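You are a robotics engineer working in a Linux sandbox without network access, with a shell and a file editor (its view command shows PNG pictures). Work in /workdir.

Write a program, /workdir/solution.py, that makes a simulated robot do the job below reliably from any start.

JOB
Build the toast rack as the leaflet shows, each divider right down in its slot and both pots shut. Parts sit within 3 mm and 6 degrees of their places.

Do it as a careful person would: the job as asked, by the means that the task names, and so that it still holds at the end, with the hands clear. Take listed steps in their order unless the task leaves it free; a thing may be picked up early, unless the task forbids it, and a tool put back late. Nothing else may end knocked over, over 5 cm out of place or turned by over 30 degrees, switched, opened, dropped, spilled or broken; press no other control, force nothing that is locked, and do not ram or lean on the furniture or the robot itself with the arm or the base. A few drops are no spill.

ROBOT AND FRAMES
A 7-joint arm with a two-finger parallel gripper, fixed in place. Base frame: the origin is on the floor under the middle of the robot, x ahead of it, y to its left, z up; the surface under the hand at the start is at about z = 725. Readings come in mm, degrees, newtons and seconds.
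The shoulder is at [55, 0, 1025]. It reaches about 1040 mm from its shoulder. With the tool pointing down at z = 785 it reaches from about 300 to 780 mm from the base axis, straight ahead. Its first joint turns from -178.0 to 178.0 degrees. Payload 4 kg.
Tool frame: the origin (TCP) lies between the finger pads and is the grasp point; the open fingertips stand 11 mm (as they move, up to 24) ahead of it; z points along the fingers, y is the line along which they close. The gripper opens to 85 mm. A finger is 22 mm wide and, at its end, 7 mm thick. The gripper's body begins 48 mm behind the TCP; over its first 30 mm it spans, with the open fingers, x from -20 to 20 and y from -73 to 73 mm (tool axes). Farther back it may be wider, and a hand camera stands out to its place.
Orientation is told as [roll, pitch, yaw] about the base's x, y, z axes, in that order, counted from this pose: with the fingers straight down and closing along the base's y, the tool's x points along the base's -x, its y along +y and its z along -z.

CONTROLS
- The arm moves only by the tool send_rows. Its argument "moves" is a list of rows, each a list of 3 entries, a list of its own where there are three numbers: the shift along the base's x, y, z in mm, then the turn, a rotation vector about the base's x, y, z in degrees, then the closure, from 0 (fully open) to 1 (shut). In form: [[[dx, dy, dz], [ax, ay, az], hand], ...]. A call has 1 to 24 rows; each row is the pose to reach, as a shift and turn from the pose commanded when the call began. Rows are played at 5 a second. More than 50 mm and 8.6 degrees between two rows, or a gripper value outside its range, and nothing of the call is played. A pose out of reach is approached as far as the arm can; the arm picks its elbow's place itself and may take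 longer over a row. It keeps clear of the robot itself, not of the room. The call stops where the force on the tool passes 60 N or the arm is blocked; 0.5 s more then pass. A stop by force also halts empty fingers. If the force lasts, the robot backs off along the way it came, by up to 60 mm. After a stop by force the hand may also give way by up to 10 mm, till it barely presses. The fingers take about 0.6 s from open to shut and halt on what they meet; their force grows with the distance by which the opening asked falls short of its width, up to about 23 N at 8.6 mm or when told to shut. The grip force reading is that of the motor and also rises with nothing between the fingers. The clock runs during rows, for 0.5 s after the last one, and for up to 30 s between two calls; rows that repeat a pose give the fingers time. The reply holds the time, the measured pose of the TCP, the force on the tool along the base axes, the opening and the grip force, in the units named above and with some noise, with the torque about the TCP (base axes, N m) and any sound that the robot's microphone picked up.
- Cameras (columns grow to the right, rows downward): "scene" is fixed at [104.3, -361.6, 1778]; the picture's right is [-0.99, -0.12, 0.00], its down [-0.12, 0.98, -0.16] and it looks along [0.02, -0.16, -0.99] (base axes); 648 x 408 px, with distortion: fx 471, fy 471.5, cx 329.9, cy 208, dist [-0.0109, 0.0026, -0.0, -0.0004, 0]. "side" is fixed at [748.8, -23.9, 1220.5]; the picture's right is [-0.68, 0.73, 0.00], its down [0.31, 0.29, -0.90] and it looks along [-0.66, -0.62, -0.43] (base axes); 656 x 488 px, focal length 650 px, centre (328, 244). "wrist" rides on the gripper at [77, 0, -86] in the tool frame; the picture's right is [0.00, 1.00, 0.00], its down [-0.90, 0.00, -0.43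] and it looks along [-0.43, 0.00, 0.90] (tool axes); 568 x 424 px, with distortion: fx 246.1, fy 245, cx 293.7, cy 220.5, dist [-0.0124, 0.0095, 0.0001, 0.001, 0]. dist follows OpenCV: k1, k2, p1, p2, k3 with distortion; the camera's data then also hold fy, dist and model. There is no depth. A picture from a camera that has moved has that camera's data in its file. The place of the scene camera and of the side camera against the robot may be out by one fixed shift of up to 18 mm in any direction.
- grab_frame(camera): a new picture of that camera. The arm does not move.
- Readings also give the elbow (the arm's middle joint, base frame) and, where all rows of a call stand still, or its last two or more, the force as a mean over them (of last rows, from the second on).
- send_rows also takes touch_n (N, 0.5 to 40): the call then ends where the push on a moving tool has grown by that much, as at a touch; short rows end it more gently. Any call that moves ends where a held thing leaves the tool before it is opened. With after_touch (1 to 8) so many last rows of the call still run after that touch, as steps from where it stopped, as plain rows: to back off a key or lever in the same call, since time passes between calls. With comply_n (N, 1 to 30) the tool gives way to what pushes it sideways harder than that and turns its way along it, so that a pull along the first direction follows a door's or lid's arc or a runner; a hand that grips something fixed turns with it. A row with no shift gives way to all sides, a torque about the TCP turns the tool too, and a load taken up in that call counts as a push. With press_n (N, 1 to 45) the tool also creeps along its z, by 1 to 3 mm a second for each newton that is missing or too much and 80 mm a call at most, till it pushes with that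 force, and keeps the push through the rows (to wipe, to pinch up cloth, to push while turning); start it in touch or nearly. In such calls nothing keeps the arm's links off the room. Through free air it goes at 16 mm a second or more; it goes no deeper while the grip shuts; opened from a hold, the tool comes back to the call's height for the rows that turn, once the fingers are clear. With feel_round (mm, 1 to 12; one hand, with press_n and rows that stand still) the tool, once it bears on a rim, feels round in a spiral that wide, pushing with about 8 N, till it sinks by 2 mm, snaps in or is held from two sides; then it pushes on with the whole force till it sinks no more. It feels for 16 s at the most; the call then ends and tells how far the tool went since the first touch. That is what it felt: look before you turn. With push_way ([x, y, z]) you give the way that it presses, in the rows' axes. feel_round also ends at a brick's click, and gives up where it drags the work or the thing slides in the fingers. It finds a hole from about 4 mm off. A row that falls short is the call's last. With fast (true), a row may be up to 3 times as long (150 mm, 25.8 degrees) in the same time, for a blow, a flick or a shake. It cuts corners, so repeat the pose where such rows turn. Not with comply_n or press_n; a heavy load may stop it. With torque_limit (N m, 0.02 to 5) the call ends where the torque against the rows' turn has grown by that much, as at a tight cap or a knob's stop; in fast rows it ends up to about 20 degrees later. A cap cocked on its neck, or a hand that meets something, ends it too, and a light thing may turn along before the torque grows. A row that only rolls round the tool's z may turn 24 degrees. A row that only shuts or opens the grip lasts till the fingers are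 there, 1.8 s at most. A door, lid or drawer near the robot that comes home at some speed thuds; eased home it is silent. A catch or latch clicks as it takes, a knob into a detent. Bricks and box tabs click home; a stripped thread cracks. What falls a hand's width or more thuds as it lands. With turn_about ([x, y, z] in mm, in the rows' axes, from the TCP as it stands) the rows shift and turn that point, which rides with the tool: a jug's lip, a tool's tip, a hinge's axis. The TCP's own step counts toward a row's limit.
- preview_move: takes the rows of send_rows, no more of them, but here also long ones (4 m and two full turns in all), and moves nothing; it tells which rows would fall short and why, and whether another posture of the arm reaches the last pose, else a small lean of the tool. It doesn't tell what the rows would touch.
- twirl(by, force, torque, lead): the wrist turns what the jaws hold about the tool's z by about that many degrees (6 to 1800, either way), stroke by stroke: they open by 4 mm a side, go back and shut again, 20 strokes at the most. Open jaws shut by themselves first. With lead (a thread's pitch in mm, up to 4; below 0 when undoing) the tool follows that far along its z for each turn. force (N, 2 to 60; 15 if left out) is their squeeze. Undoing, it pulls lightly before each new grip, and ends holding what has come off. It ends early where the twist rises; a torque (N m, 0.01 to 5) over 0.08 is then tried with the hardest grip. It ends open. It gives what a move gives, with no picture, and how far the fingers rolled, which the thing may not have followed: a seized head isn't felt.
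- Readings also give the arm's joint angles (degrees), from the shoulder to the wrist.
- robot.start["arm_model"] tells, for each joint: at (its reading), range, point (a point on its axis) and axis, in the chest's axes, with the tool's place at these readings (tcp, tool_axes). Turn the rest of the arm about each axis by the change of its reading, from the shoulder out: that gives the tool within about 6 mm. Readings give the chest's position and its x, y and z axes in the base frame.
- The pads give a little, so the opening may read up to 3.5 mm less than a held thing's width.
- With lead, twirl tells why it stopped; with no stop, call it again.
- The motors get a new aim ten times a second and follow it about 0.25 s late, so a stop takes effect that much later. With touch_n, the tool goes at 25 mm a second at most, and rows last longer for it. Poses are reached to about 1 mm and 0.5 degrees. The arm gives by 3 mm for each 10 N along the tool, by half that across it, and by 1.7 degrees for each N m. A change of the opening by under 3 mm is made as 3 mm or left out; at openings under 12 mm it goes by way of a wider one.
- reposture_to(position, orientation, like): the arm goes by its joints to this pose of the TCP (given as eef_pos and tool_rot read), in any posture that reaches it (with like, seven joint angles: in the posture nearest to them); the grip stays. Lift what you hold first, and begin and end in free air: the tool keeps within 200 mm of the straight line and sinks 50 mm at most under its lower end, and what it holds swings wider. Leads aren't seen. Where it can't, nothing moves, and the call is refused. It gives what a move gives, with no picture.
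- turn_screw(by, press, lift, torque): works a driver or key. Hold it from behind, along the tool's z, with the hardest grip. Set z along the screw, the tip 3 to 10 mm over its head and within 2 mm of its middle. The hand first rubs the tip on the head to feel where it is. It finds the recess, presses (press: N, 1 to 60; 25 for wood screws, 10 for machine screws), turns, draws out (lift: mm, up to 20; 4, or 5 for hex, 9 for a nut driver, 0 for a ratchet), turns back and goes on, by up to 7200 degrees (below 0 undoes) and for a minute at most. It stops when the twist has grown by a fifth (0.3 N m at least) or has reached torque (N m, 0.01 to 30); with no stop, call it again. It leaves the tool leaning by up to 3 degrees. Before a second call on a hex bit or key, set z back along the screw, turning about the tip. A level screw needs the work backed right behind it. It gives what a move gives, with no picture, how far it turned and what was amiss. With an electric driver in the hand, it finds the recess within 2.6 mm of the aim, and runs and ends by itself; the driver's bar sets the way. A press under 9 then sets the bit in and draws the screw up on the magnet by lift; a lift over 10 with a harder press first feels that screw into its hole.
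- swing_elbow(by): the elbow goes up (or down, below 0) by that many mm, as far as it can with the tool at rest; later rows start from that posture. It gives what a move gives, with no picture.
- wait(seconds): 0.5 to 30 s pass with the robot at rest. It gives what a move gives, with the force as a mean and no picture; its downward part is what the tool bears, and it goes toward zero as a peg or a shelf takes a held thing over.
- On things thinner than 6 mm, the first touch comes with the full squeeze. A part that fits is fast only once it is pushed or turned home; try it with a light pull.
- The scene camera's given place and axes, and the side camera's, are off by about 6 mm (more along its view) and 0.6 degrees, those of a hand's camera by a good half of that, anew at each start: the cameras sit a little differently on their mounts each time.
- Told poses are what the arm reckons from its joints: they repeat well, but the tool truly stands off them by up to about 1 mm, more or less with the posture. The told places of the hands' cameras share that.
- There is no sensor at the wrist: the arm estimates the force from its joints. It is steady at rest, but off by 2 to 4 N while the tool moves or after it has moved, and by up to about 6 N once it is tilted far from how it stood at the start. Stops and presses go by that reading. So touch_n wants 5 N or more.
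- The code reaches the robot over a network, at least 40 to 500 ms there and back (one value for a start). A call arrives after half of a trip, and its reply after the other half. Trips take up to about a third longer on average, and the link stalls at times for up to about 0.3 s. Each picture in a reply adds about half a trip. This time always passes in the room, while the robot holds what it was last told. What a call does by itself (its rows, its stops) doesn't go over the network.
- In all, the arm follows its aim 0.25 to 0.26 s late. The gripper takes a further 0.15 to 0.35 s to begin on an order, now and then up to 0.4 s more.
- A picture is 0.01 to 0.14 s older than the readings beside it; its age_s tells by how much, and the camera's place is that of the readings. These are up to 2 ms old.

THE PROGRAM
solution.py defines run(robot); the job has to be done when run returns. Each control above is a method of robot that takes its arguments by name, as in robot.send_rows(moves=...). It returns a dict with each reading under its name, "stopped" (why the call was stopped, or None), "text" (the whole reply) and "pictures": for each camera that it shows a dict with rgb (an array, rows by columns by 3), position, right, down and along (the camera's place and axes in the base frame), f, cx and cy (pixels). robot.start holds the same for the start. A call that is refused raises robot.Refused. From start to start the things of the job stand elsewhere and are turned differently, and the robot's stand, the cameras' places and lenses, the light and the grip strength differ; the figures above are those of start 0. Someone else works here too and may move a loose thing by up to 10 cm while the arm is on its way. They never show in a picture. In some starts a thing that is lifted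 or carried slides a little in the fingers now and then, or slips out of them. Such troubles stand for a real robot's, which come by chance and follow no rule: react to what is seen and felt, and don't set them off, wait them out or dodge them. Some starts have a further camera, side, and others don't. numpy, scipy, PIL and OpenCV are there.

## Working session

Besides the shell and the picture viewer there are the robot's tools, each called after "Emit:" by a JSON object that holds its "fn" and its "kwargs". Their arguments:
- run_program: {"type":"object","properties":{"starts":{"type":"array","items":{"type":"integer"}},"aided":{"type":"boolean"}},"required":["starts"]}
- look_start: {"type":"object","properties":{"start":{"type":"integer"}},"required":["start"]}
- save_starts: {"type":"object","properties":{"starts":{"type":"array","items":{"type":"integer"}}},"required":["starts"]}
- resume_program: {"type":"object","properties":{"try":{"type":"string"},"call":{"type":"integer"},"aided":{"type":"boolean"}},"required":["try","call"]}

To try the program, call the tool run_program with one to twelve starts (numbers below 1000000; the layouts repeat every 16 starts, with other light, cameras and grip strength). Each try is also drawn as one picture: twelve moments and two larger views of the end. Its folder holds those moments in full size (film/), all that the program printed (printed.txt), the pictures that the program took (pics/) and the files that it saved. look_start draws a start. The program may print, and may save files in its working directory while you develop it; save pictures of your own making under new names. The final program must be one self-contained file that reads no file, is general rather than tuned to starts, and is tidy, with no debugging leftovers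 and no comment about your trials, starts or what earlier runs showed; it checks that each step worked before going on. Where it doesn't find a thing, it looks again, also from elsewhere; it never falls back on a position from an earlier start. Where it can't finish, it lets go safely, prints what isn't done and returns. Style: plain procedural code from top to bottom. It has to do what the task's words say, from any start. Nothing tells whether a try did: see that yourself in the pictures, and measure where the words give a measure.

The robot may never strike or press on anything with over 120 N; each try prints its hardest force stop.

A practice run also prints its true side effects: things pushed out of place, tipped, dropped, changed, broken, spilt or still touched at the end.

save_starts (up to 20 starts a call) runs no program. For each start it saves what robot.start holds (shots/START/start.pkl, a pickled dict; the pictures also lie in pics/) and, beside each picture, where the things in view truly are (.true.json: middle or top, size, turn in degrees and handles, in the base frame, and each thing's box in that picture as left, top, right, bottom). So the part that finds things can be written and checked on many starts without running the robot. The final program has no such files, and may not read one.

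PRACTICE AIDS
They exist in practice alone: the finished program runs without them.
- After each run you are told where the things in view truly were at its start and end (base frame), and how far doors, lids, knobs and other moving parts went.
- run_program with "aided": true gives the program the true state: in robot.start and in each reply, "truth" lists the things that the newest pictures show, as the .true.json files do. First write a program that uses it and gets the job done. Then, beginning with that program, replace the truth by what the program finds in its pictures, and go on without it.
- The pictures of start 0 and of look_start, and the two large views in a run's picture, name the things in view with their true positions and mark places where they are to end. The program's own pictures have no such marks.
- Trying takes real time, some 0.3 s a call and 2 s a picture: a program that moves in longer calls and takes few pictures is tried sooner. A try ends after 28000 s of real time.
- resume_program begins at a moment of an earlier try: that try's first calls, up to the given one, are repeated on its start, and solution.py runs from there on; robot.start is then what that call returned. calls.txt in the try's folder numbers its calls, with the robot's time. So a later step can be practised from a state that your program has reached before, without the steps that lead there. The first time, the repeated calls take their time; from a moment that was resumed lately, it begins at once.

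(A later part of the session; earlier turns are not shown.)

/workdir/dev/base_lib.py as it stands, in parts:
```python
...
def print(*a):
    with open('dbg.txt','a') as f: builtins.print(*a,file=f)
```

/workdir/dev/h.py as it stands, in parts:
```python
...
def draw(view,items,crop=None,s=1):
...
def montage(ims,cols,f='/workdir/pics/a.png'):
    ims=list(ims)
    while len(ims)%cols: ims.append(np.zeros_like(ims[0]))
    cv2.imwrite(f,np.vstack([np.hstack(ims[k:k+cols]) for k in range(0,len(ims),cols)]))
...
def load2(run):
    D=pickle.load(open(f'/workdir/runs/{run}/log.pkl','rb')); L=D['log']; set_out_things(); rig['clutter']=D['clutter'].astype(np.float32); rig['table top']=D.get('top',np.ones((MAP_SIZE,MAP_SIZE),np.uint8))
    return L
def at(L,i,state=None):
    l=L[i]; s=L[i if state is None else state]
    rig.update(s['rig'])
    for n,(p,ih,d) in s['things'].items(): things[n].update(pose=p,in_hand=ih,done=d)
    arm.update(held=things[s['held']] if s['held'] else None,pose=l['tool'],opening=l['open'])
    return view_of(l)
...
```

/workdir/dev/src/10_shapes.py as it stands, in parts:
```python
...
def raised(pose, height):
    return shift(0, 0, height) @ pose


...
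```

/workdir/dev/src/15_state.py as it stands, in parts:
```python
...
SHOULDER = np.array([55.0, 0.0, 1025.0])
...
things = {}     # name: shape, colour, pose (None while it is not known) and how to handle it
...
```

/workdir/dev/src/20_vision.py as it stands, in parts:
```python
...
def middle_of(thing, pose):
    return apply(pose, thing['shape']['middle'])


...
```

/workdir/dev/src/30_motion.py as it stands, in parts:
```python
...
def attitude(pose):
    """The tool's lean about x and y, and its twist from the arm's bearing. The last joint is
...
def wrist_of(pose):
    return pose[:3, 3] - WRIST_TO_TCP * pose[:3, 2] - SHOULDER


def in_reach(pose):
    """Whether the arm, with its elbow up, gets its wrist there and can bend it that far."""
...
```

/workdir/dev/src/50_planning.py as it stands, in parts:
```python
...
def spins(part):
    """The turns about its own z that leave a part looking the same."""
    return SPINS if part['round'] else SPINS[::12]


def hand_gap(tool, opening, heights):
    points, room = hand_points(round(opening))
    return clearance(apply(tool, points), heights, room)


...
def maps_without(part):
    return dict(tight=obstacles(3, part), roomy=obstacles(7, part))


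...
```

Emit:
{"fn": "run_program", "kwargs": {"starts": [6,13,3,12,14,15,2,5], "aided": true}}

```text
start 6: the program ran to its end; ended at 1056 s after 533 calls; force stops 0; side effects: none; picture: runs/016_start6/film.png
truly, at the start (base frame, mm): toast rack base middle [91.0, -476.0, 735.0], turned -13.0 degrees; brass ring handle middle [-188.0, -655.0, 800.0], turned -179.0 degrees; tall walnut divider middle [400.0, -615.0, 780.0], turned -171.0 degrees; tall walnut divider middle [305.0, -630.0, 780.0], turned -171.0 degrees; medium cherry divider middle [447.0, -607.0, 772.0], turned -171.0 degrees; medium cherry divider middle [-236.0, -655.0, 772.0], turned -179.0 degrees; low maple divider middle [352.0, -622.0, 765.0], turned -171.0 degrees; low maple divider middle [-140.0, -654.0, 765.0], turned -179.0 degrees; yellow butter pot middle [-122.0, -533.0, 751.0], turned 127.0 degrees; yellow pot lid middle [345.0, -394.0, 744.0], turned -77.0 degrees; red jam pot middle [314.0, -523.0, 751.0], turned 60.0 degrees; red pot lid middle [-106.0, -442.0, 745.0], turned -28.0 degrees; purple prep board middle [-188.0, -585.0, 736.0], turned -179.0 degrees; yellow beaker middle [-400.0, -635.0, 769.0], turned 180.0 degrees
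truly, at the end (base frame, mm): toast rack base middle [91.0, -476.0, 735.0], turned -13.0 degrees; brass ring handle middle [99.0, -440.0, 797.0], turned -13.0 degrees; tall walnut divider middle [124.0, -446.0, 777.0], turned 167.0 degrees; tall walnut divider middle [75.0, -435.0, 777.0], turned -13.0 degrees; medium cherry divider middle [148.0, -452.0, 769.0], turned -13.0 degrees; medium cherry divider middle [50.0, -429.0, 769.0], turned -13.0 degrees; low maple divider middle [172.0, -458.0, 762.0], turned -13.0 degrees; low maple divider middle [26.0, -423.0, 762.0], turned 167.0 degrees; yellow butter pot middle [37.0, -506.0, 754.0], turned 142.0 degrees; yellow pot lid middle [37.0, -506.0, 778.0], turned -54.0 degrees; red jam pot middle [125.0, -528.0, 754.0], turned 38.0 degrees; red pot lid middle [125.0, -528.0, 778.0], turned 1.0 degrees; pink prep board middle [365.0, -549.0, 736.0], turned -171.0 degrees; purple prep board middle [-188.0, -584.0, 736.0], turned -179.0 degrees
The toast rack is built.

start 13: the program ran to its end; ended at 880 s after 485 calls; force stops 0; side effects: none; picture: runs/016_start13/film.png
truly, at the start (base frame, mm): toast rack base middle [37.0, -608.0, 735.0], turned 91.0 degrees; brass ring handle middle [-220.0, -611.0, 800.0], turned -172.0 degrees; tall walnut divider middle [325.0, -593.0, 780.0], turned 174.0 degrees; tall walnut divider middle [230.0, -583.0, 780.0], turned 174.0 degrees; medium cherry divider middle [373.0, -598.0, 772.0], turned 174.0 degrees; medium cherry divider middle [-267.0, -617.0, 772.0], turned -172.0 degrees; low maple divider middle [278.0, -588.0, 765.0], turned 174.0 degrees; low maple divider middle [-172.0, -604.0, 765.0], turned -172.0 degrees;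 yellow butter pot middle [-241.0, -475.0, 751.0], turned -61.0 degrees; yellow pot lid middle [353.0, -425.0, 745.0], turned 67.0 degrees; red jam pot middle [272.0, -413.0, 751.0], turned 150.0 degrees; red pot lid middle [-169.0, -369.0, 742.0], turned -148.0 degrees; pink prep board middle [309.0, -521.0, 736.0], turned 174.0 degrees; purple prep board middle [-229.0, -541.0, 736.0], turned -172.0 degrees; toast rack leaflet middle [-55.0, -827.0, 858.0], turned -180.0 degrees
truly, at the end (base frame, mm): toast rack base middle [37.0, -608.0, 735.0], turned 91.0 degrees; brass ring handle middle [0.0, -608.0, 797.0], turned 91.0 degrees; tall walnut divider middle [1.0, -633.0, 777.0], turned 91.0 degrees; tall walnut divider middle [1.0, -583.0, 777.0], turned 91.0 degrees; medium cherry divider middle [0.0, -558.0, 769.0], turned 91.0 degrees; medium cherry divider middle [1.0, -658.0, 769.0], turned -89.0 degrees; low maple divider middle [0.0, -533.0, 762.0], turned 91.0 degrees; low maple divider middle [2.0, -683.0, 762.0], turned -89.0 degrees; yellow butter pot middle [80.0, -651.0, 754.0], turned 43.0 degrees; yellow pot lid middle [79.0, -651.0, 778.0], turned 42.0 degrees; red jam pot middle [80.0, -563.0, 754.0], turned -164.0 degrees; red pot lid middle [80.0, -562.0, 778.0], turned 162.0 degrees; pink prep board middle [309.0, -521.0, 736.0], turned 174.0 degrees; purple prep board middle [-229.0, -541.0, 736.0], turned -172.0 degrees; toast rack leaflet middle [-55.0, -827.0, 858.0], turned -180.0 degrees
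The toast rack is built.

start 3: the program ran to its end; ended at 2473 s after 1049 calls; force stops 0; side effects: none; picture: runs/016_start3/film.png
truly, at the start (base frame, mm): toast rack base middle [20.0, -574.0, 735.0], turned 88.0 degrees; brass ring handle middle [-240.0, -611.0, 800.0], turned -179.0 degrees; tall walnut divider middle [313.0, -578.0, 780.0], turned -172.0 degrees; tall walnut divider middle [218.0, -592.0, 780.0], turned -172.0 degrees; medium cherry divider middle [361.0, -572.0, 772.0], turned -172.0 degrees; medium cherry divider middle [-288.0, -612.0, 772.0], turned -179.0 degrees; low maple divider middle [266.0, -585.0, 765.0], turned -172.0 degrees; low maple divider middle [-192.0, -610.0, 765.0], turned -179.0 degrees; yellow butter pot middle [-170.0, -537.0, 751.0], turned -71.0 degrees; yellow pot lid middle [202.0, -363.0, 743.0], turned -79.0 degrees; red jam pot middle [214.0, -488.0, 751.0], turned 18.0 degrees; red pot lid middle [-365.0, -426.0, 742.0], turned 110.0 degrees; purple prep board middle [-242.0, -541.0, 736.0], turned -179.0 degrees
truly, at the end (base frame, mm): toast rack base middle [20.0, -574.0, 735.0], turned 88.0 degrees; brass ring handle middle [-16.0, -573.0, 797.0], turned -92.0 degrees; tall walnut divider middle [-15.0, -548.0, 777.0], turned 88.0 degrees; tall walnut divider middle [-17.0, -598.0, 777.0], turned 88.0 degrees; medium cherry divider middle [-14.0, -523.0, 769.0], turned 88.0 degrees; medium cherry divider middle [-219.0, -698.0, 735.0], turned 91.0 degrees; low maple divider middle [-13.0, -498.0, 762.0], turned 88.0 degrees; low maple divider middle [-19.0, -648.0, 762.0], turned -92.0 degrees; yellow butter pot middle [61.0, -621.0, 754.0], turned 20.0 degrees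; yellow pot lid middle [60.0, -621.0, 778.0], turned -29.0 degrees; red jam pot middle [65.0, -531.0, 754.0], turned 55.0 degrees; red pot lid middle [65.0, -532.0, 778.0], turned -152.0 degrees; pink prep board middle [280.0, -512.0, 736.0], turned -172.0 degrees; purple prep board middle [-242.0, -541.0, 736.0], turned -179.0 degrees
Not done: left medium divider.

start 12: the program ran to its end; ended at 1133 s after 618 calls; force stops 0; side effects: none; picture: runs/016_start12/film.png
truly, at the start (base frame, mm): toast rack base middle [35.0, -628.0, 735.0], turned -15.0 degrees; brass ring handle middle [-219.0, -600.0, 800.0], turned -176.0 degrees; tall walnut divider middle [356.0, -568.0, 780.0], turned 176.0 degrees; tall walnut divider middle [260.0, -560.0, 780.0], turned 176.0 degrees; medium cherry divider middle [404.0, -571.0, 772.0], turned 176.0 degrees; medium cherry divider middle [-267.0, -603.0, 772.0], turned -176.0 degrees; low maple divider middle [308.0, -564.0, 765.0], turned 176.0 degrees; low maple divider middle [-171.0, -596.0, 765.0], turned -176.0 degrees; yellow butter pot middle [-149.0, -499.0, 751.0], turned -103.0 degrees; yellow pot lid middle [363.0, -662.0, 742.0], turned -136.0 degrees; red jam pot middle [288.0, -367.0, 751.0], turned -104.0 degrees; red pot lid middle [-229.0, -434.0, 745.0], turned -87.0 degrees; purple prep board middle [-224.0, -530.0, 736.0], turned -176.0 degrees; yellow beaker middle [-450.0, -635.0, 769.0], turned 180.0 degrees; green beaker middle [-405.0, -730.0, 769.0], turned -180.0 degrees
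truly, at the end (base frame, mm): toast rack base middle [35.0, -628.0, 735.0], turned -15.0 degrees; brass ring handle middle [45.0, -593.0, 797.0], turned -16.0 degrees; tall walnut divider middle [69.0, -600.0, 777.0], turned 164.0 degrees; tall walnut divider middle [21.0, -586.0, 777.0], turned -16.0 degrees; medium cherry divider middle [93.0, -607.0, 769.0], turned 164.0 degrees; medium cherry divider middle [-3.0, -579.0, 769.0], turned -15.0 degrees; low maple divider middle [117.0, -613.0, 762.0], turned 164.0 degrees; low maple divider middle [-27.0, -573.0, 762.0], turned 164.0 degrees; yellow butter pot middle [-19.0, -657.0, 754.0], turned -83.0 degrees; yellow pot lid middle [-20.0, -657.0, 778.0], turned -129.0 degrees; red jam pot middle [68.0, -681.0, 754.0], turned -130.0 degrees; red pot lid middle [67.0, -682.0, 778.0], turned -56.0 degrees; pink prep board middle [337.0, -496.0, 736.0], turned 176.0 degrees; purple prep board middle [-224.0, -530.0, 736.0], turned -176.0 degrees
The toast rack is built.

start 14: the program ran to its end; ended at 1250 s after 630 calls; force stops 0; side effects: none; picture: runs/016_start14/film.png
truly, at the start (base frame, mm): toast rack base middle [272.0, -308.0, 735.0], turned -68.0 degrees; brass ring handle middle [197.0, -599.0, 800.0], turned -122.0 degrees; tall walnut divider middle [596.0, -248.0, 780.0], turned -139.0 degrees; tall walnut divider middle [524.0, -311.0, 780.0], turned -139.0 degrees; medium cherry divider middle [632.0, -216.0, 772.0], turned -139.0 degrees; medium cherry divider middle [171.0, -640.0, 772.0], turned -122.0 degrees; low maple divider middle [560.0, -279.0, 765.0], turned -139.0 degrees; low maple divider middle [222.0, -558.0, 765.0], turned -122.0 degrees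; yellow butter pot middle [136.0, -511.0, 751.0], turned -51.0 degrees; yellow pot lid middle [483.0, -41.0, 743.0], turned -12.0 degrees; red jam pot middle [434.0, -176.0, 751.0], turned 176.0 degrees; red pot lid middle [46.0, -432.0, 745.0], turned -25.0 degrees; pink prep board middle [532.0, -211.0, 736.0], turned -139.0 degrees
truly, at the end (base frame, mm): toast rack base middle [272.0, -308.0, 735.0], turned -68.0 degrees; brass ring handle middle [305.0, -295.0, 797.0], turned -68.0 degrees; tall walnut divider middle [296.0, -272.0, 777.0], turned 112.0 degrees; tall walnut divider middle [315.0, -318.0, 777.0], turned 112.0 degrees; medium cherry divider middle [287.0, -248.0, 769.0], turned -68.0 degrees; medium cherry divider middle [324.0, -341.0, 769.0], turned -67.0 degrees; low maple divider middle [277.0, -225.0, 762.0], turned 113.0 degrees; low maple divider middle [334.0, -364.0, 762.0], turned -68.0 degrees; yellow butter pot middle [216.0, -284.0, 754.0], turned -110.0 degrees; yellow pot lid middle [215.0, -284.0, 778.0], turned -77.0 degrees; red jam pot middle [250.0, -366.0, 754.0], turned -154.0 degrees; red pot lid middle [250.0, -367.0, 778.0], turned 12.0 degrees; purple prep board middle [137.0, -562.0, 736.0], turned -122.0 degrees; pink prep board middle [532.0, -211.0, 736.0], turned -139.0 degrees; toast rack leaflet middle [540.0, -687.0, 858.0], turned -133.0 degrees
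The toast rack is built.

start 15: the program ran to its end; ended at 861 s after 464 calls; force stops 0; side effects: none; picture: runs/016_start15/film.png
truly, at the start (base frame, mm): toast rack base middle [156.0, -546.0, 735.0], turned -166.0 degrees; brass ring handle middle [-134.0, -528.0, 800.0], turned -176.0 degrees; tall walnut divider middle [451.0, -559.0, 780.0], turned -172.0 degrees; tall walnut divider middle [356.0, -572.0, 780.0], turned -172.0 degrees; medium cherry divider middle [499.0, -552.0, 772.0], turned -172.0 degrees; medium cherry divider middle [-181.0, -532.0, 772.0], turned -176.0 degrees; low maple divider middle [404.0, -565.0, 765.0], turned -172.0 degrees; low maple divider middle [-86.0, -525.0, 765.0], turned -176.0 degrees; yellow butter pot middle [-21.0, -372.0, 748.0], turned 57.0 degrees; yellow pot lid middle [442.0, -328.0, 743.0], turned -42.0 degrees; red jam pot middle [331.0, -359.0, 751.0], turned 66.0 degrees; red pot lid middle [-150.0, -327.0, 745.0], turned 103.0 degrees; purple prep board middle [-139.0, -458.0, 736.0], turned -176.0 degrees
truly, at the end (base frame, mm): toast rack base middle [156.0, -546.0, 735.0], turned -166.0 degrees; brass ring handle middle [164.0, -581.0, 797.0], turned -166.0 degrees; tall walnut divider middle [189.0, -575.0, 777.0], turned 14.0 degrees; tall walnut divider middle [140.0, -587.0, 777.0], turned 14.0 degrees; medium cherry divider middle [213.0, -570.0, 769.0], turned 14.0 degrees; medium cherry divider middle [116.0, -594.0, 769.0], turned -166.0 degrees; low maple divider middle [238.0, -563.0, 762.0], turned -166.0 degrees; low maple divider middle [92.0, -600.0, 762.0], turned -166.0 degrees; yellow butter pot middle [189.0, -494.0, 754.0], turned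 5.0 degrees; yellow pot lid middle [188.0, -494.0, 778.0], turned -8.0 degrees; red jam pot middle [102.0, -516.0, 754.0], turned 26.0 degrees; red pot lid middle [102.0, -516.0, 778.0], turned 141.0 degrees; purple prep board middle [-139.0, -458.0, 736.0], turned -176.0 degrees; pink prep board middle [418.0, -493.0, 736.0], turned -172.0 degrees
The toast rack is built.

start 2: the program ran to its end; ended at 4106 s after 1678 calls; force stops 0; side effects: none; picture: runs/016_start2/film.png
truly, at the start (base frame, mm): toast rack base middle [373.0, -417.0, 735.0], turned 146.0 degrees; brass ring handle middle [296.0, -667.0, 800.0], turned -133.0 degrees; tall walnut divider middle [683.0, -277.0, 780.0], turned -122.0 degrees; tall walnut divider middle [632.0, -358.0, 780.0], turned -122.0 degrees; medium cherry divider middle [709.0, -236.0, 772.0], turned -122.0 degrees; medium cherry divider middle [263.0, -703.0, 772.0], turned -133.0 degrees; low maple divider middle [658.0, -317.0, 765.0], turned -122.0 degrees; low maple divider middle [328.0, -632.0, 765.0], turned -133.0 degrees; yellow butter pot middle [224.0, -488.0, 751.0], turned -42.0 degrees; yellow pot lid middle [745.0, -347.0, 743.0], turned -58.0 degrees; red jam pot middle [484.0, -257.0, 751.0], turned 120.0 degrees; red pot lid middle [105.0, -629.0, 745.0], turned 48.0 degrees; purple prep board middle [244.0, -620.0, 736.0], turned -133.0 degrees
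truly, at the end (base frame, mm): toast rack base middle [373.0, -417.0, 735.0], turned 146.0 degrees; brass ring handle middle [352.0, -447.0, 797.0], turned -34.0 degrees; tall walnut divider middle [332.0, -433.0, 777.0], turned 146.0 degrees; tall walnut divider middle [814.0, -438.0, 728.0], turned -132.0 degrees; medium cherry divider middle [394.0, -475.0, 769.0], turned 146.0 degrees; medium cherry divider middle [311.0, -419.0, 769.0], turned -33.0 degrees; low maple divider middle [414.0, -489.0, 762.0], turned 146.0 degrees; low maple divider middle [290.0, -405.0, 762.0], turned -34.0 degrees; yellow butter pot middle [434.0, -407.0, 754.0], turned -77.0 degrees; yellow pot lid middle [434.0, -407.0, 778.0], turned -89.0 degrees; red jam pot middle [359.0, -356.0, 754.0], turned 29.0 degrees; red pot lid middle [359.0, -356.0, 778.0], turned 88.0 degrees; pink prep board middle [611.0, -260.0, 736.0], turned -122.0 degrees; purple prep board middle [244.0, -620.0, 736.0], turned -133.0 degrees
Not done: left tall divider.

start 5: the program ran to its end; ended at 1008 s after 523 calls; force stops 0; side effects: none; picture: runs/016_start5/film.png
truly, at the start (base frame, mm): toast rack base middle [157.0, -507.0, 735.0], turned 163.0 degrees; brass ring handle middle [-124.0, -621.0, 800.0], turned 178.0 degrees; tall walnut divider middle [467.0, -605.0, 780.0], turned 179.0 degrees; tall walnut divider middle [371.0, -605.0, 780.0], turned 179.0 degrees; medium cherry divider middle [515.0, -606.0, 772.0], turned 179.0 degrees; medium cherry divider middle [-172.0, -620.0, 772.0], turned 178.0 degrees; low maple divider middle [419.0, -605.0, 765.0], turned 179.0 degrees; low maple divider middle [-76.0, -623.0, 765.0], turned 178.0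 degrees; yellow butter pot middle [-100.0, -530.0, 751.0], turned -13.0 degrees; yellow pot lid middle [333.0, -678.0, 745.0], turned 129.0 degrees; red jam pot middle [381.0, -482.0, 751.0], turned 101.0 degrees; red pot lid middle [-225.0, -524.0, 745.0], turned -141.0 degrees; pink prep board middle [443.0, -535.0, 736.0], turned 179.0 degrees
truly, at the end (base frame, mm): toast rack base middle [157.0, -507.0, 735.0], turned 163.0 degrees; brass ring handle middle [147.0, -542.0, 797.0], turned -17.0 degrees; tall walnut divider middle [171.0, -549.0, 777.0], turned -17.0 degrees; tall walnut divider middle [123.0, -534.0, 777.0], turned 163.0 degrees; medium cherry divider middle [195.0, -556.0, 769.0], turned -17.0 degrees; medium cherry divider middle [99.0, -527.0, 769.0], turned 163.0 degrees; low maple divider middle [219.0, -563.0, 762.0], turned -17.0 degrees; low maple divider middle [75.0, -520.0, 762.0], turned 163.0 degrees; yellow butter pot middle [213.0, -479.0, 754.0], turned 0.0 degrees; yellow pot lid middle [212.0, -479.0, 778.0], turned 113.0 degrees; red jam pot middle [126.0, -453.0, 754.0], turned 50.0 degrees; red pot lid middle [127.0, -453.0, 778.0], turned -105.0 degrees; purple prep board middle [-122.0, -551.0, 736.0], turned 178.0 degrees; pink prep board middle [443.0, -535.0, 736.0], turned 179.0 degrees
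The toast rack is built.
```

```bash
cd /workdir/dev; python sm.py 016 | cut -c1-700; for s in 6 13 12 14 15 5; do echo == $s; grep -E -B3 -A6 "   drag" /workdir/runs/016_start$s/dbg.txt | grep -E "inspect|drag|halt.*(None|N )" | cut -c1-135; done
```

```text
016_start2  |8:H L0.2 |13:LTD CHAOS ABANDON0.0 ;15 i.83 HALT(short) ;24 i.24 i.88 HALT(short) HALT(short) ;30 i.4 i.82 HALT(short) ;36 i.35 i.83 HALT(short) HALT(short) ;42 i.27 i.82 HALT(short) HALT(short) ;48 i.31 i.85 HALT(short) ;54 i.31 i.82 HALT(short) HALT(short) ;60 i.34 i.85 HALT(short) HALT(short) ;66 i.4 i.83 HALT(short) ;72 i.24 i.85 HALT(short) HALT(short) ;78 i.26 i.85 HALT(short) HALT(short) |84:RTD L8.6 L-0.9 |90:LMD CHAOS ABANDON0.0 ;92 MOVED? i.79 HALT(short) ;101 i.28 i.72 SPARE L0.3 ;109 i.83 SPARE L12.3 SPARE L11.3 SPARE L9.2 SPARE L13.1 SPARE L12.9 SPARE L13.2 SPARE L10.4 SPARE L13.8 SPARE L13.6 SPARE L1.7 ;144 i.75 L-0.2 |151:RMD s L8.1 L-0.1 |158:LLD L0.3 |165:RLD s L
016_start3  |8:H L0.1 |12:LTD L-0.2 |16:RTD L-0.2 |20:LMD CHAOS ABANDON0.0 ;22 i.78 HALT(short) HALT(short) ;31 i.3 i.88 HALT(short) ;43 i.31 i.84 HALT(short) HALT(short) ;49 i.84 HALT(short) HALT(short) ;52 i.28 i.68 HALT(short) HALT(short) ;58 i.67 HALT(short) HALT(short) ;61 i.69 HALT(short) HALT(short) ;64 i.69 HALT(short) HALT(short) ;67 i.69 HALT(short) HALT(short) ;70 i.68 HALT(short) HALT(short) ;73 i.68 HALT(short) HALT(short) |76:RMD L-0.1 |81:LLD L-0.1 |86:RLD L-0.3 |90:YP i.76 L0.4 |97:RP i.88 s L4.2 ;104 i.85 L-0.4 |111:YL i.79 L1.9 |119:RL i.79 L2.0 |129:LMD i.68 HALT(short) HALT(short) ;132 i.71 HALT(short) HALT(short) ;135 i.69 HALT(short) HALT(short) ;138 i.66 HALT(short) HA
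016_start5  |8:H CHAOS s s s L0.2 |15:LTD L0.1 |19:RTD L-0.1 |23:LMD L0.7 |27:RMD CHAOS ABANDON0.0 ;29 i.76 HALT(short) ;38 i.17 i.75 ;45 i.16 i.79 SPARE L-2.4 ;53 i.83 L0.3 |60:LLD L-0.4 ;64 i.78 |67:RLD s L0.2 |73:YP i.77 L0.5 |80:RP i.78 L-0.0 |87:YL i.73 L2.1 |95:RL i.71 L1.4 real 1037 cpu 151
016_start6  |8:H L0.2 |12:LTD L-0.5 |16:RTD CHAOS ABANDON0.0 ;18 i.81 HALT(short) ;27 i.82 SPARE L-0.0 ;33 i.76 L-0.2 |40:LMD s L-0.5 |44:RMD L0.2 |48:LLD CHAOS ABANDON0.0 ;50 i.71 HALT(short) ;59 i.7 L-0.3 |66:RLD s L0.8 ;70 i.74 |73:YP i.69 L0.7 |80:RP i.84 L-0.4 |88:YL i.74 L2.3 |95:RL i.64 L1.6 real 1074 cpu 131
016_start12  |8:H L0.3 |12:LTD CHAOS ABANDON0.0 ;14 i.84 HALT(short) ;23 i.81 SPARE L1.1 ;28 i.78 L0.1 |36:RTD L8.4 L-0.2 |43:LMD L-3.9 |48:RMD CHAOS ABANDON0.0 ;50 i.81 HALT(short) ;59 i.3 i.84 SPARE L-0.7 ;68 i.74 L-0.1 |75:LLD L0.1 |80:RLD L8.9 L0.2 ;87 i.72 |90:YP i.64 L0.4 |97:RP i.66 L-0.0 |104:YL i.76 L1.8 |111:RL i.62 L1.0 real 1130 cpu 150
016_start13  |8:H CHAOS ABANDON0.0 ;10 HALT(short) UNW i.81 HALT(short) ;19 i.29 i.82 L-1.0 |30:LTD CHAOS ABANDON0.0 ;32 i.75 |41:RTD L-0.5 |45:LMD L-6.0 |50:RMD L-0.6 |54:LLD L-3.0 |59:RLD L-0.3 |63:YP i.77 L2.7 ;70 i.81 |73:RP i.86 L5.7 L0.1 |82:YL i.76 L1.4 |89:RL i.82 L1.9 real 893 cpu 109
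016_start14  |8:H CHAOS ABANDON0.0 ;10 i.69 HALT(short) ;19 i.33 i.62 SPARE s L0.8 ;27 i.76 L0.2 |34:LTD L9.3 L-0.5 |40:RTD L-0.3 |44:LMD CHAOS ABANDON0.0 ;46 i.79 HALT(short) ;55 i.8 SPARE L0.6 ;60 i.75 SPARE L0.5 ;67 i.68 L-0.5 |74:RMD L-0.2 |78:LLD L-0.4 |83:RLD s L0.5 |88:YP HALT(short) HALT(short) UNW i.61 L0.6 |95:RP i.79 L0.1 |102:YL i.71 s L0.4 |110:RL i.65 L1.6 real 1199 cpu 173
016_start15  |8:H L0.2 |12:LTD s L5.9 |16:RTD L-0.2 |20:LMD CHAOS ABANDON0.0 ;22 i.82 HALT(short) HALT(short) ;31 i.82 L-0.5 |38:RMD L-0.7 |42:LLD L0.0 |46:RLD L-3.4 |50:YP i.8 L0.8 |57:RP i.67 L0.5 |64:YL i.76 L1.7 |71:RL i.65 L1.6 real 892 cpu 109
== 6
[27]    inspect right tall divider [ 276.2 -478.1  761.4] [0.8 0.6 0. ] 0.81 <[ 0.2 -0.1  1.4] t88:87>
[27]    drag 373.5 210 [ 276.3 -478.   787.5] [  0.   0. 180.]
[27]    halt 282.1 None [-1.3  2.6 -7.7] [0.0, 0.0, -1.8] [-73.5, 40.6, -6.7, 84.9, 5.4, 54.7, 0.2]
[30]    inspect right tall divider [ 276.3 -477.9  761. ] [0.8 0.6 0. ] 0.82 <[0.3 0.1 1. ] t88:87>
[59]    inspect left low divider [  63.4 -503.2  748.8] [-0.6 -0.8  0. ] 0.71 <[ 0.4 -0.2  0.8] t90:90>
[59]    drag 372.0 270 [  62.8 -503.   751.8] [  0.   0. 180.]
[59]    halt 624.1 None [ 0.  -1.9 -5.1] [0.4, -0.1, -2.7] [-94.7, 45.1, -8.7, 84.9, 8.3, 50.5, -5.7]
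[62]    inspect left low divider [  63.3 -505.3  748.8] [-0.6 -0.8  0. ] 0.7 <[ 0.3 -0.3  0.8] t90:90>
== 13
[19]    inspect handle [ -68.1 -611.1  788.3] [-0.  0.  1.] 0.81 <[-0.1 -0.1  0.3] t0:0>
[19]    drag 372.5 90 [ -67.6 -610.5  851.1] [  0.  -0. 180.]
[19]    halt 188.9 None [-0.9  2.2 -5.6] [-0.5, 0.3, -0.2] [-98.1, 44.1, 9.8, 65.7, -7.5, 70.4, 6.3]
[22]    inspect handle [ -71.7 -611.3  787.1] [0.1 0.  1. ] 0.29 <[-32.7 -44.3  38.1] t3:76>
[25]    inspect handle [ -39.7 -567.1  749.5] [0.6 0.8 0.3] 0.82 <[-0.7 -0.1  0.5] t76:76>
== 12
[23]    inspect left tall divider [  28.1 -666.4  748.3] [-0.3 -1.  -0. ] 0.84 <[ 0.1 -0.4  0.3] t90:90>
[23]    drag 376.9 240 [  28.8 -665.6  751.3] [  0.   0. 210.]
[23]    halt 222.4 None [-2.4 -0.8 -7. ] [0.1, 0.7, 1.4] [-95.7, 68.1, -6.8, 33.3, 6.5, 78.7, 30.0]
[26]    inspect left tall divider [  28.  -666.2  748.2] [-0.3 -1.  -0. ] 0.81 <[-0.  -0.2  0.2] t90:90>
[59]    inspect right medium divider [ 387.3 -403.3  760.7] [-0.1 -1.   0.1] 0.81 <[-0.7 -0.3  0.7] t87:86>
[59]    drag 379.5 180 [ 387.7 -402.8  786.7] [  0.   0. 180.]
[59]    halt 588.1 None [ -0.7   0.8 -10.9] [0.3, 0.2, 2.1] [-67.4, 44.1, -21.5, 94.1, 21.0, 45.8, -13.9]
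[62]    inspect right medium divider [ 375.  -399.1  760.7] [ 0.  -1.   0.2] 0.3 <[20.   2.9 24.7] t78:90>
[65]    inspect right medium divider [ 354.9 -401.3  736.3] [-0.1 -1.   0. ] 0.84 <[-0.1  0.7  0.3] t90:90>
== 14
[19]    inspect handle [ 302.9 -614.9  757.1] [ 0.8 -0.5 -0.3] 0.69 <[-1.1  0.1  1.1] t105:105>
[19]    drag 372.2 30 [ 303.1 -614.5  784. ] [  0.   0. 180.]
[19]    halt 191.9 None [  0.3   0.3 -14.7] [-3.3, 1.7, 2.6] [-55.6, 62.4, 26.9, 52.5, -25.4, 70.1, 10.0]
[22]    inspect handle [ 312.  -608.8  759.7] [ 0.8 -0.4 -0.4] 0.33 <[-11.  -15.8  25.7] t112:95>
[25]    inspect handle [ 323.1 -593.1  733.7] [ 0.8 -0.6 -0.1] 0.62 <[ 0.1 -0.1 -0.3] t97:95>
[55]    inspect left medium divider [ 577.3 -236.4  751.4] [-0.7 -0.7 -0. ] 0.79 <[-0.7 -0.4  0.4] t90:90>
[55]    drag 381.3 120 [ 578.2 -236.3  754.4] [ -0.   0. 240.]
[55]    halt 580.5 None [-1.1  0.5 -8.7] [-2.8, 1.3, 2.5] [-28.8, 49.7, -11.2, 85.9, 12.4, 45.4, 48.7]
[58]    inspect left medium divider [ 570.1 -228.5  751.3] [-0.8 -0.6  0. ] 0.8 <[-0.9 -0.5  0.3] t90:90>
== 15
[31]    inspect left medium divider [ 480.4 -534.4  751.5] [ 0.8  0.6 -0. ] 0.82 <[0.4 0.6 0.5] t90:90>
[31]    drag 381.9 90 [ 480.3 -533.8  754.5] [  0.   0. 180.]
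[31]    halt 307.0 None [-0.4 -7.7 -0.3] [-2.1, -6.5, 9.3] [-54.2, 62.0, -10.1, 54.6, 10.3, 62.9, -6.8]
[31]    halt 308.6 None [-0.2  7.5 -9.2] [0.1, 0.2, -0.6] [-54.0, 59.6, -10.4, 52.9, 9.4, 68.1, -6.2]
[34]    inspect left medium divider [ 479.3 -529.8  751.7] [ 0.8  0.6 -0. ] 0.82 <[0.3 1.2 0.7] t90:90>
== 5
[38]    inspect right medium divider [  27.8 -606.2  728.1] [ 0.2 -1.   0. ] 0.76 <[-0.2 -0.2  0.1] t90:90>
[38]    drag 369.0 330 [  28.3 -605.3  731.1] [  0.  -0. 180.]
[38]    halt 401.0 None [ 3.5  1.5 -8.2] [-0.2, -1.5, -0.7] [-84.8, 56.6, 12.8, 63.9, -12.6, 60.8, 5.6]
[41]    inspect right medium divider [  17.9 -619.6  728. ] [-1.  -0.2  0. ] 0.17 <[-35.1   4.4   0. ] t90:90>
[44]    inspect right medium divider [  53.  -623.8  728. ] [ 0.2 -1.   0. ] 0.75 <[-0.   0.2  0. ] t90:90>
```

```bash
cd /workdir/dev; for s in 3 2; do echo == $s; grep -E "chaos|abandon|inspect|drag|grasps.*True" /workdir/runs/016_start$s/dbg.txt | cut -c1-125 | head -40; done
```

```text
== 3
[21]    chaos left medium divider 5 22 [-242.8 -613.1  868.3]
[22]    abandon left medium divider 0.0
[31]    inspect left medium divider [-229.7 -613.9  782.6] [-0. -0.  1.] 0.78 <[ 0.3  1.1 -1.4] t0:0>
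[31]    drag 380.7 300 [-229.1 -613.4  818.3] [-13.6   6.3 180. ]
[34]    inspect left medium divider [-240.9 -610.7  770.2] [ 0. -0.  1.] 0.3 <[-24.9  15.3  -3.8] t0:51>
[43]    inspect left medium divider [-215.5 -625.   773.4] [ 0.8 -0.2  0.6] 0.88 <[ 0.5  1.  -0.6] t50:51>
[43]    grasps left medium divider True 0 []
[43]    drag 380.9 270 [-214.9 -624.7  777.9] [-13.8   5.9 150. ]
[46]    inspect left medium divider [-218.1 -630.7  775.7] [ 0.9 -0.2  0.5] 0.31 <[-10.1  11.3   1.7] t63:87>
[49]    inspect left medium divider [-207.8 -641.   772.6] [ 1.  -0.2  0.1] 0.84 <[ 0.2  1.  -1.4] t87:87>
[49]    grasps left medium divider True 0 []
[49]    drag 377.1 330 [-205.4 -633.5  796.9] [  0.  -0. 180.]
[52]    inspect left medium divider [-213.1 -651.3  757.2] [ 1.  -0.1  0.1] 0.84 <[-0.1  0.7 -1.8] t86:87>
[52]    grasps left medium divider True 0 []
[52]    drag 379.7 240 [-212.9 -650.1  766.2] [-13.9   5.7 150. ]
[55]    inspect left medium divider [-210.6 -650.7  734.5] [ 0.1  1.  -0. ] 0.28 <[ 8.4 48.3  0.5] t90:92>
[58]    inspect left medium divider [-219.3 -698.6  734.7] [ 1.  -0.2 -0.1] 0.68 <[-0.3  0.4  0.7] t93:92>
[58]    grasps left medium divider True 0 []
[58]    drag 375.4 0 [-219.9 -698.9  737.7] [-14.    5.5 180. ]
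[61]    inspect left medium divider [-219.4 -698.4  734.8] [ 1.  -0.2 -0. ] 0.67 <[-0.4 -0.4  0.8] t93:92>
[61]    grasps left medium divider True 0 []
[61]    drag 376.8 30 [-220.1 -698.6  737.9] [-14.    5.5 210. ]
[64]    inspect left medium divider [-219.4 -698.1  734.9] [ 1.  -0.2 -0.1] 0.69 <[-0.4 -0.1  0.9] t93:92>
[64]    grasps left medium divider True 0 []
[64]    drag 377.0 210 [-220.  -698.4  738. ] [-14.    5.5 180. ]
[67]    inspect left medium divider [-219.5 -698.6  734.6] [ 1.  -0.2 -0.1] 0.69 <[-0.5  0.4  0.6] t93:92>
[67]    grasps left medium divider True 0 []
[67]    drag 378.2 180 [-220.1 -698.8  737.7] [-14.    5.5 180. ]
[70]    inspect left medium divider [-219.5 -698.7  734.5] [ 1.  -0.2 -0.1] 0.69 <[-0.5  0.3  0.5] t93:92>
[70]    grasps left medium divider True 0 []
[70]    drag 379.7 150 [-220.2 -698.9  737.6] [-14.    5.5 180. ]
[73]    inspect left medium divider [-219.9 -698.6  734.9] [ 1.  -0.2 -0.1] 0.68 <[0.1 0.4 0.9] t93:92>
[73]    grasps left medium divider True 0 []
[73]    drag 380.8 330 [-220.6 -698.9  738. ] [-14.    5.5 180. ]
[76]    inspect left medium divider [-219.8 -698.6  735. ] [ 1.  -0.2 -0.1] 0.68 <[0.2 0.4 1. ] t94:92>
[76]    grasps left medium divider True 0 []
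[76]    drag 381.0 300 [-220.4 -698.9  738.1] [-14.    5.5 180. ]
[93]    inspect yellow pot [-169.6 -536.   749.6] [-0. -0.  1.] 0.76 <[ 0.4  1.  -1.4] t0:0>
[100]    inspect red pot [ 213.7 -487.6  749.6] [-0. -0.  1.] 0.88 <[-0.3  0.4 -1.4] t0:0>
[107]    inspect red pot [  63.9 -530.2  756.3] [-0.2  0.   1. ] 0.85 <[ 0.9  0.8 -0.7] t11:10>
== 2
[14]    chaos left tall divider 2 16 [ 632.4 -358.1  866.6]
[15]    abandon left tall divider 0.0
[24]    inspect left tall divider [ 769.4 -403.3  729.4] [-0.8 -0.6  0. ] 0.83 <[0.4 0.7 1.4] t90:90>
[24]    drag 380.3 330 [ 770.4 -403.   732.4] [-14.7 -26.1 270. ]
[27]    inspect left tall divider [ 768.3 -401.1  729.7] [-0.4  0.9 -0. ] 0.24 <[-27.7  18.9   1.7] t90:90>
[30]    inspect left tall divider [ 796.3 -418.8  729.6] [-0.8 -0.6  0. ] 0.88 <[0.3 1.2 1.6] t90:90>
[30]    grasps left tall divider True 0 []
[30]    drag 378.3 180 [ 797.2 -418.6  732.6] [-14.7 -26.1 180. ]
[33]    inspect left tall divider [ 791.5 -423.1  728.7] [ 0.6 -0.8 -0.1] 0.4 <[24.5 -3.1  0.7] t93:90>
[36]    inspect left tall divider [ 766.9 -419.5  729.7] [-0.8 -0.6  0. ] 0.82 <[-0.1  0.5  1.7] t90:90>
[36]    grasps left tall divider True 0 []
[36]    drag 379.4 0 [ 768.1 -419.9  732.7] [-15.2 -25.9 180. ]
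[39]    inspect left tall divider [ 775.7 -417.4  729.4] [-0.6  0.8  0. ] 0.35 <[-23.3   5.6   1.4] t90:90>
[42]    inspect left tall divider [ 799.4 -421.7  729.4] [-0.8 -0.6  0. ] 0.83 <[0.4 1.3 1.4] t90:90>
[42]    grasps left tall divider True 0 []
[42]    drag 379.7 150 [ 800.6 -422.1  732.4] [-14.8 -26.1 270. ]
[45]    inspect left tall divider [ 787.4 -426.   729.5] [-0.8 -0.6 -0. ] 0.27 <[ 14.4 -19.    1.5] t90:90>
[48]    inspect left tall divider [ 772.8 -405.7  729.4] [-0.8 -0.6  0. ] 0.82 <[-0.2  1.3  1.4] t90:90>
[48]    grasps left tall divider True 0 []
[48]    drag 379.2 210 [ 773.8 -405.5  732.4] [-14.7 -26.1  90. ]
[51]    inspect left tall divider [ 772.4 -404.4  729.4] [ 0.8  0.5 -0. ] 0.31 <[25.4 18.6  1.4] t90:90>
[54]    inspect left tall divider [ 746.7 -421.5  729.4] [-0.8 -0.6  0. ] 0.85 <[-0.3  1.5  1.4] t90:90>
[54]    grasps left tall divider True 0 []
[54]    drag 379.9 30 [ 747.7 -421.3  732.4] [-15.6 -25.6 180. ]
[57]    inspect left tall divider [ 748.1 -429.3  729.7] [-0.8 -0.6 -0. ] 0.31 <[-27.9 -18.3   1.7] t90:90>
[60]    inspect left tall divider [ 775.9 -409.8  729.5] [-0.8 -0.6  0. ] 0.82 <[-0.1  1.2  1.5] t90:90>
[60]    grasps left tall divider True 0 []
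[60]    drag 380.9 60 [ 776.9 -409.6  732.5] [-14.8 -26.1 180. ]
[63]    inspect left tall divider [ 771.1 -402.4  729.7] [-0.8 -0.6 -0. ] 0.34 <[-22.9 -15.4   1.7] t90:90>
[66]    inspect left tall divider [ 794.2 -385.8  729.2] [-0.8 -0.6  0. ] 0.85 <[0.2 1.2 1.2] t90:90>
[66]    grasps left tall divider True 0 []
[66]    drag 378.7 240 [ 795.1 -385.6  732.2] [-13.9 -26.6 180. ]
[69]    inspect left tall divider [ 785.7 -390.2  729.5] [-0.6  0.8 -0. ] 0.4 <[ 3.7 25.8  1.5] t90:90>
[72]    inspect left tall divider [ 781.7 -414.6  729.5] [-0.8 -0.6  0. ] 0.83 <[-0.3  1.4  1.5] t90:90>
[72]    grasps left tall divider True 0 []
[72]    drag 382.3 300 [ 782.6 -414.4  732.5] [-14.8 -26.1 180. ]
[75]    inspect left tall divider [ 781.3 -415.8  729.3] [-0.8 -0.6  0. ] 0.24 <[-17.7  26.2   1.3] t90:90>
[78]    inspect left tall divider [ 799.  -440.7  729.4] [-0.8 -0.6  0. ] 0.85 <[0.  1.3 1.4] t90:90>
[78]    grasps left tall divider True 0 []
[78]    drag 378.9 120 [ 800.  -440.4  732.4] [-15.3 -25.8 180. ]
```

```bash
cd /workdir/dev && export OMP_NUM_THREADS=1 OPENBLAS_NUM_THREADS=1 && cat > t19.py <<'E'
from h import *
ims=[]
for run,i,name in (('016_start3',61,'left medium divider'),('016_start2',24,'left tall divider')):
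    L=load2(run); v=at(L,i,i+1); p=things[name]; maps=maps_without(p)
    print(run,middle_of(p,p['pose']),p['pose'][:3,0],norm(middle_of(p,p['pose'])[:2]-SHOULDER[:2]))
    for k,g in enumerate(p['grasps']):
        for sp in spins(p):
            t=p['pose']@sp@inv(g['in_hand'])
            if t[2,2]<-0.45:
                print('  ',k,g['width'],attitude(t).round(),in_reach(t),in_reach(raised(t,90)),round(norm(wrist_of(t))),round(hand_gap(t,g['width'],maps['tight']),1),round(hand_gap(t,g['width']+7,maps['tight']),1))
    ims+=[draw(at(L,k,i+1),[(p,p['pose'])]) for k in (i-2,i-1,i)]
montage(ims,3)
E
python t19.py | awk 'NR<75'
```

```text
016_start3 [-219.45 -698.37  734.83] [-0.01 -0.31  0.95] 750.3655279858386
   0 57.4 [18. -0. 99.] False False 839 -18.8 -18.2
   1 57.4 [ 20.  15. 102.] False False 829 -20.6 -20.2
   2 57.4 [ 22.  30. 104.] False False 821 -21.2 -20.9
   3 57.4 [ 22.  45. 107.] False False 815 -20.4 -20.3
   4 57.4 [ 22.  55. 109.] False False 813 -19.1 -19.3
   12 57.4 [ 22.  55. 289.] False False 813 -43.0 -43.0
   13 57.4 [ 22.  45. 287.] False False 815 -22.4 -22.4
   14 57.4 [ 22.  30. 284.] False False 821 -21.2 -20.9
   15 57.4 [ 20.  15. 282.] False False 829 -20.6 -20.2
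   16 57.4 [ 18.  -0. 279.] False False 839 -18.8 -18.2
   17 57.4 [18. -0. 99.] False False 841 -13.1 -12.5
   18 57.4 [ 20.  15. 102.] False False 830 -15.2 -14.8
   19 57.4 [ 22.  30. 104.] False False 822 -16.4 -16.1
   20 57.4 [ 22.  45. 106.] False False 817 -16.5 -16.5
   21 57.4 [ 22.  55. 108.] False False 815 -16.0 -16.2
   29 57.4 [ 22.  55. 288.] False False 815 -39.9 -39.9
   30 57.4 [ 22.  45. 286.] False False 817 -18.6 -18.6
   31 57.4 [ 22.  30. 284.] False False 822 -16.4 -16.1
   32 57.4 [ 20.  15. 282.] False False 830 -15.2 -14.8
   33 57.4 [ 18.  -0. 279.] False False 841 -13.1 -12.5
   36 52 [  8. -40.  96.] False False 887 -12.5 -12.4
   37 52 [ 14. -20.  99.] False False 867 -10.7 -10.4
   38 52 [ 18.  -0. 102.] False False 847 -8.6 -8.2
   39 52 [ 18.  -0. 282.] False False 847 -8.6 -8.2
   40 52 [ 14. -20. 279.] False False 867 -10.7 -10.4
   41 52 [  8. -40. 276.] False False 887 -12.5 -12.4
   44 52 [ 14. -20. 278.] False False 865 -1.2 -0.9
   45 52 [ 18.  -0. 281.] False False 847 -1.9 -1.6
   46 52 [ 21.  20. 284.] False False 832 -1.6 -1.4
   47 52 [ 22.  35. 286.] False False 822 -1.6 -1.6
   48 52 [ 22.  45. 287.] False False 818 -3.8 -3.8
   49 52 [ 22.  55. 289.] False False 815 -25.8 -25.8
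   50 57.4 [ 14. -20. 276.] False False 859 -3.0 -2.5
   51 57.4 [ 18.  -0. 279.] False False 844 -3.8 -3.2
   52 57.4 [ 21.  20. 282.] False False 831 -3.4 -3.0
   53 57.4 [ 22.  35. 285.] False False 823 -3.2 -3.0
   54 57.4 [ 22.  45. 286.] False False 820 -5.3 -5.3
   55 57.4 [ 22.  55. 288.] False False 817 -27.1 -27.1
   56 52 [  9. -35. 277.] False False 885 -0.4 -0.3
   57 52 [ 14. -20. 279.] False False 871 -0.2 0.1
   58 52 [ 18.  -0. 282.] False False 850 -1.0 -0.6
   59 52 [ 21.  20. 285.] False False 833 -0.7 -0.4
   60 52 [ 22.  35. 288.] False False 821 -0.4 -0.4
   61 71.5 [-7.  4. 11.] True False 716 4.7 6.9
   62 71.5 [18. -0. 11.] False False 846 3.2 5.3
   63 71.5 [43. -5. 10.] False False 962 -58.0 -58.0
   64 52 [ 14. -20.  98.] False False 865 -1.2 -0.9
   65 52 [ 18.  -0. 101.] False False 847 -1.9 -1.6
   66 52 [ 21.  20. 104.] False False 832 -1.6 -1.4
   67 52 [ 22.  35. 106.] False False 822 -1.6 -1.6
   68 52 [ 22.  45. 107.] False False 818 -1.6 -1.8
   69 52 [ 22.  55. 109.] False False 815 -1.6 -2.0
   70 57.4 [ 14. -20.  96.] False False 859 -3.0 -2.5
   71 57.4 [18. -0. 99.] False False 844 -3.8 -3.2
   72 57.4 [ 21.  20. 102.] False False 831 -3.4 -3.0
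   73 57.4 [ 22.  35. 105.] False False 823 -3.2 -3.0
   74 57.4 [ 22.  45. 106.] False False 820 -3.2 -3.2
   75 57.4 [ 22.  55. 108.] False False 817 -3.2 -3.4
   76 52 [  9. -35.  97.] False False 885 -0.4 -0.3
   77 52 [ 14. -20.  99.] False False 871 -0.2 0.1
   78 52 [ 18.  -0. 102.] False False 850 -1.0 -0.6
   79 52 [ 21.  20. 105.] False False 833 -0.7 -0.4
   80 52 [ 22.  35. 108.] False False 821 -0.4 -0.4
   81 71.5 [ 43.  -5. 190.] False False 962 -87.4 -87.4
   82 71.5 [ 18.  -0. 191.] False False 846 -36.2 -36.2
   83 71.5 [ -7.   4. 191.] True False 716 4.7 6.9
016_start2 [ 769.44 -403.27  729.42] [-0. -0. -1.] 820.3962196284294
   0 57.4 [ -0.   0. 247.] False False 809 -15.0 -13.3
   1 57.4 [  9. -12. 247.] False False 780 -34.6 -34.6
   2 57.4 [ 17. -24. 247.] False False 760 -63.7 -62.8
   3 57.4 [ 26. -37. 247.] False False 752 -84.2 -78.9
   4 57.4 [ 32. -45. 247.] False False 754 -91.0 -90.2
   12 57.4 [ 32. -45.  67.] False False 754 -91.0 -90.2
```

View /workdir/pics/a.png

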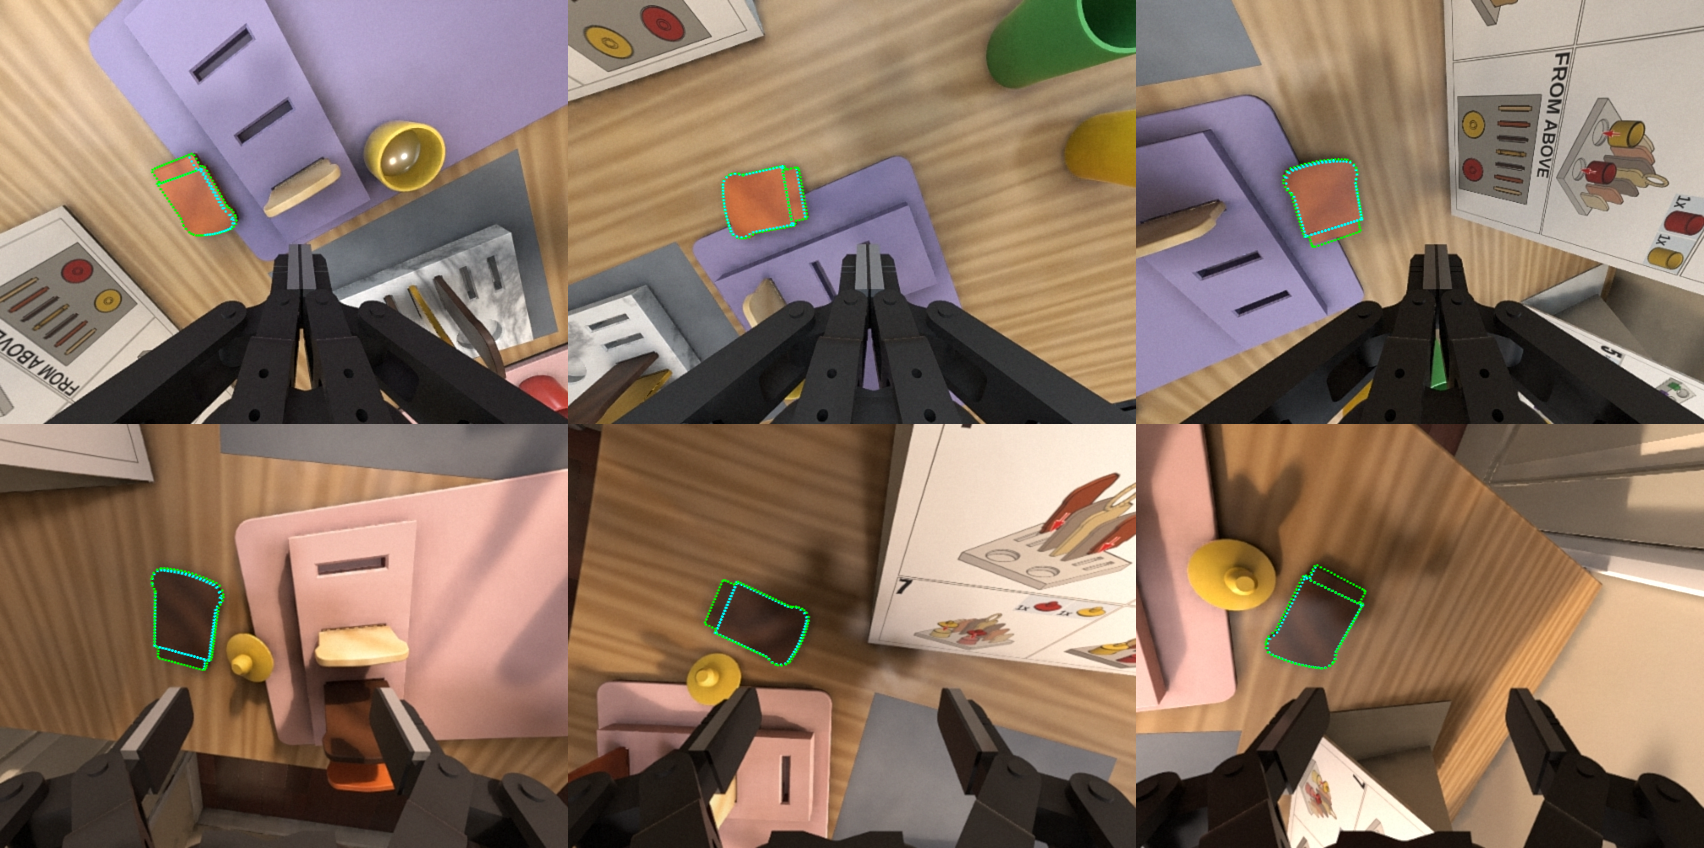

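```bash
cd /workdir/dev && cat t12.py
```

```text
from h import *
from scipy.optimize import linprog
import h
h.passable=lambda e: True
rng=np.random.default_rng(int(sys.argv[1])); N=int(sys.argv[2]); import os
runs=[os.path.basename(d) for g in ('013','014') for d in sorted(glob.glob('/workdir/runs/'+g+'*'))]
S=[]
for run in runs:
    L=load2(run); seen=set(); cl=rig['clutter'].astype(np.uint16)
    for l in L:
        if l['held'] and l['held'] not in seen and not things[l['held']]['round']: seen.add(l['held']); S.append((run,{k:l[k] for k in ('rig','things','held')},cl))
res=[]; bad=[]
for _ in range(N):
    run,l,cl=S[rng.integers(len(S))]; set_out_things(); rig.update(l['rig']); rig['clutter']=cl.astype(np.float32); arm['held']=None
    for n,(p,ih,d) in l['things'].items(): things[n].update(pose=p,done=d)
    p=things[l['held']]; a,b=p['pose'][:3,3],place_of(p['goal'])[:3,3]; H=obstacles(1,p)
    for k in range(50):
        c=a+(b-a)*rng.random()+rng.normal(size=3)*35; R=turn(0,0,rng.random()*360)@turn(0,90,0)@shift(*-p['shape']['middle'])
        P=apply(R,p['shape']['skin'][::4]); hh=height_at(H,P+[c[0],c[1],0])
        r=linprog([0,0,1],A_ub=-np.c_[P[:,:2],np.ones(len(P))],b_ub=-(hh-P[:,2]),bounds=[(None,None)]*3)
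        if r.success and np.hypot(*r.x[:2])<0.6 and r.x[2]<rig['table']+40: break
    p['pose']=shift(c[0],c[1],r.x[2])@turn(*swing(UP,np.array([-r.x[0],-r.x[1],1])))@R
    ch=choose_grasp(p); res.append(ch is None)
    if ch is None:
        bad.append((run,l,cl,p['pose']))
print(np.mean(res),len(res)); pickle.dump(bad,open(f'bad{sys.argv[1]}.pkl','wb'))
```

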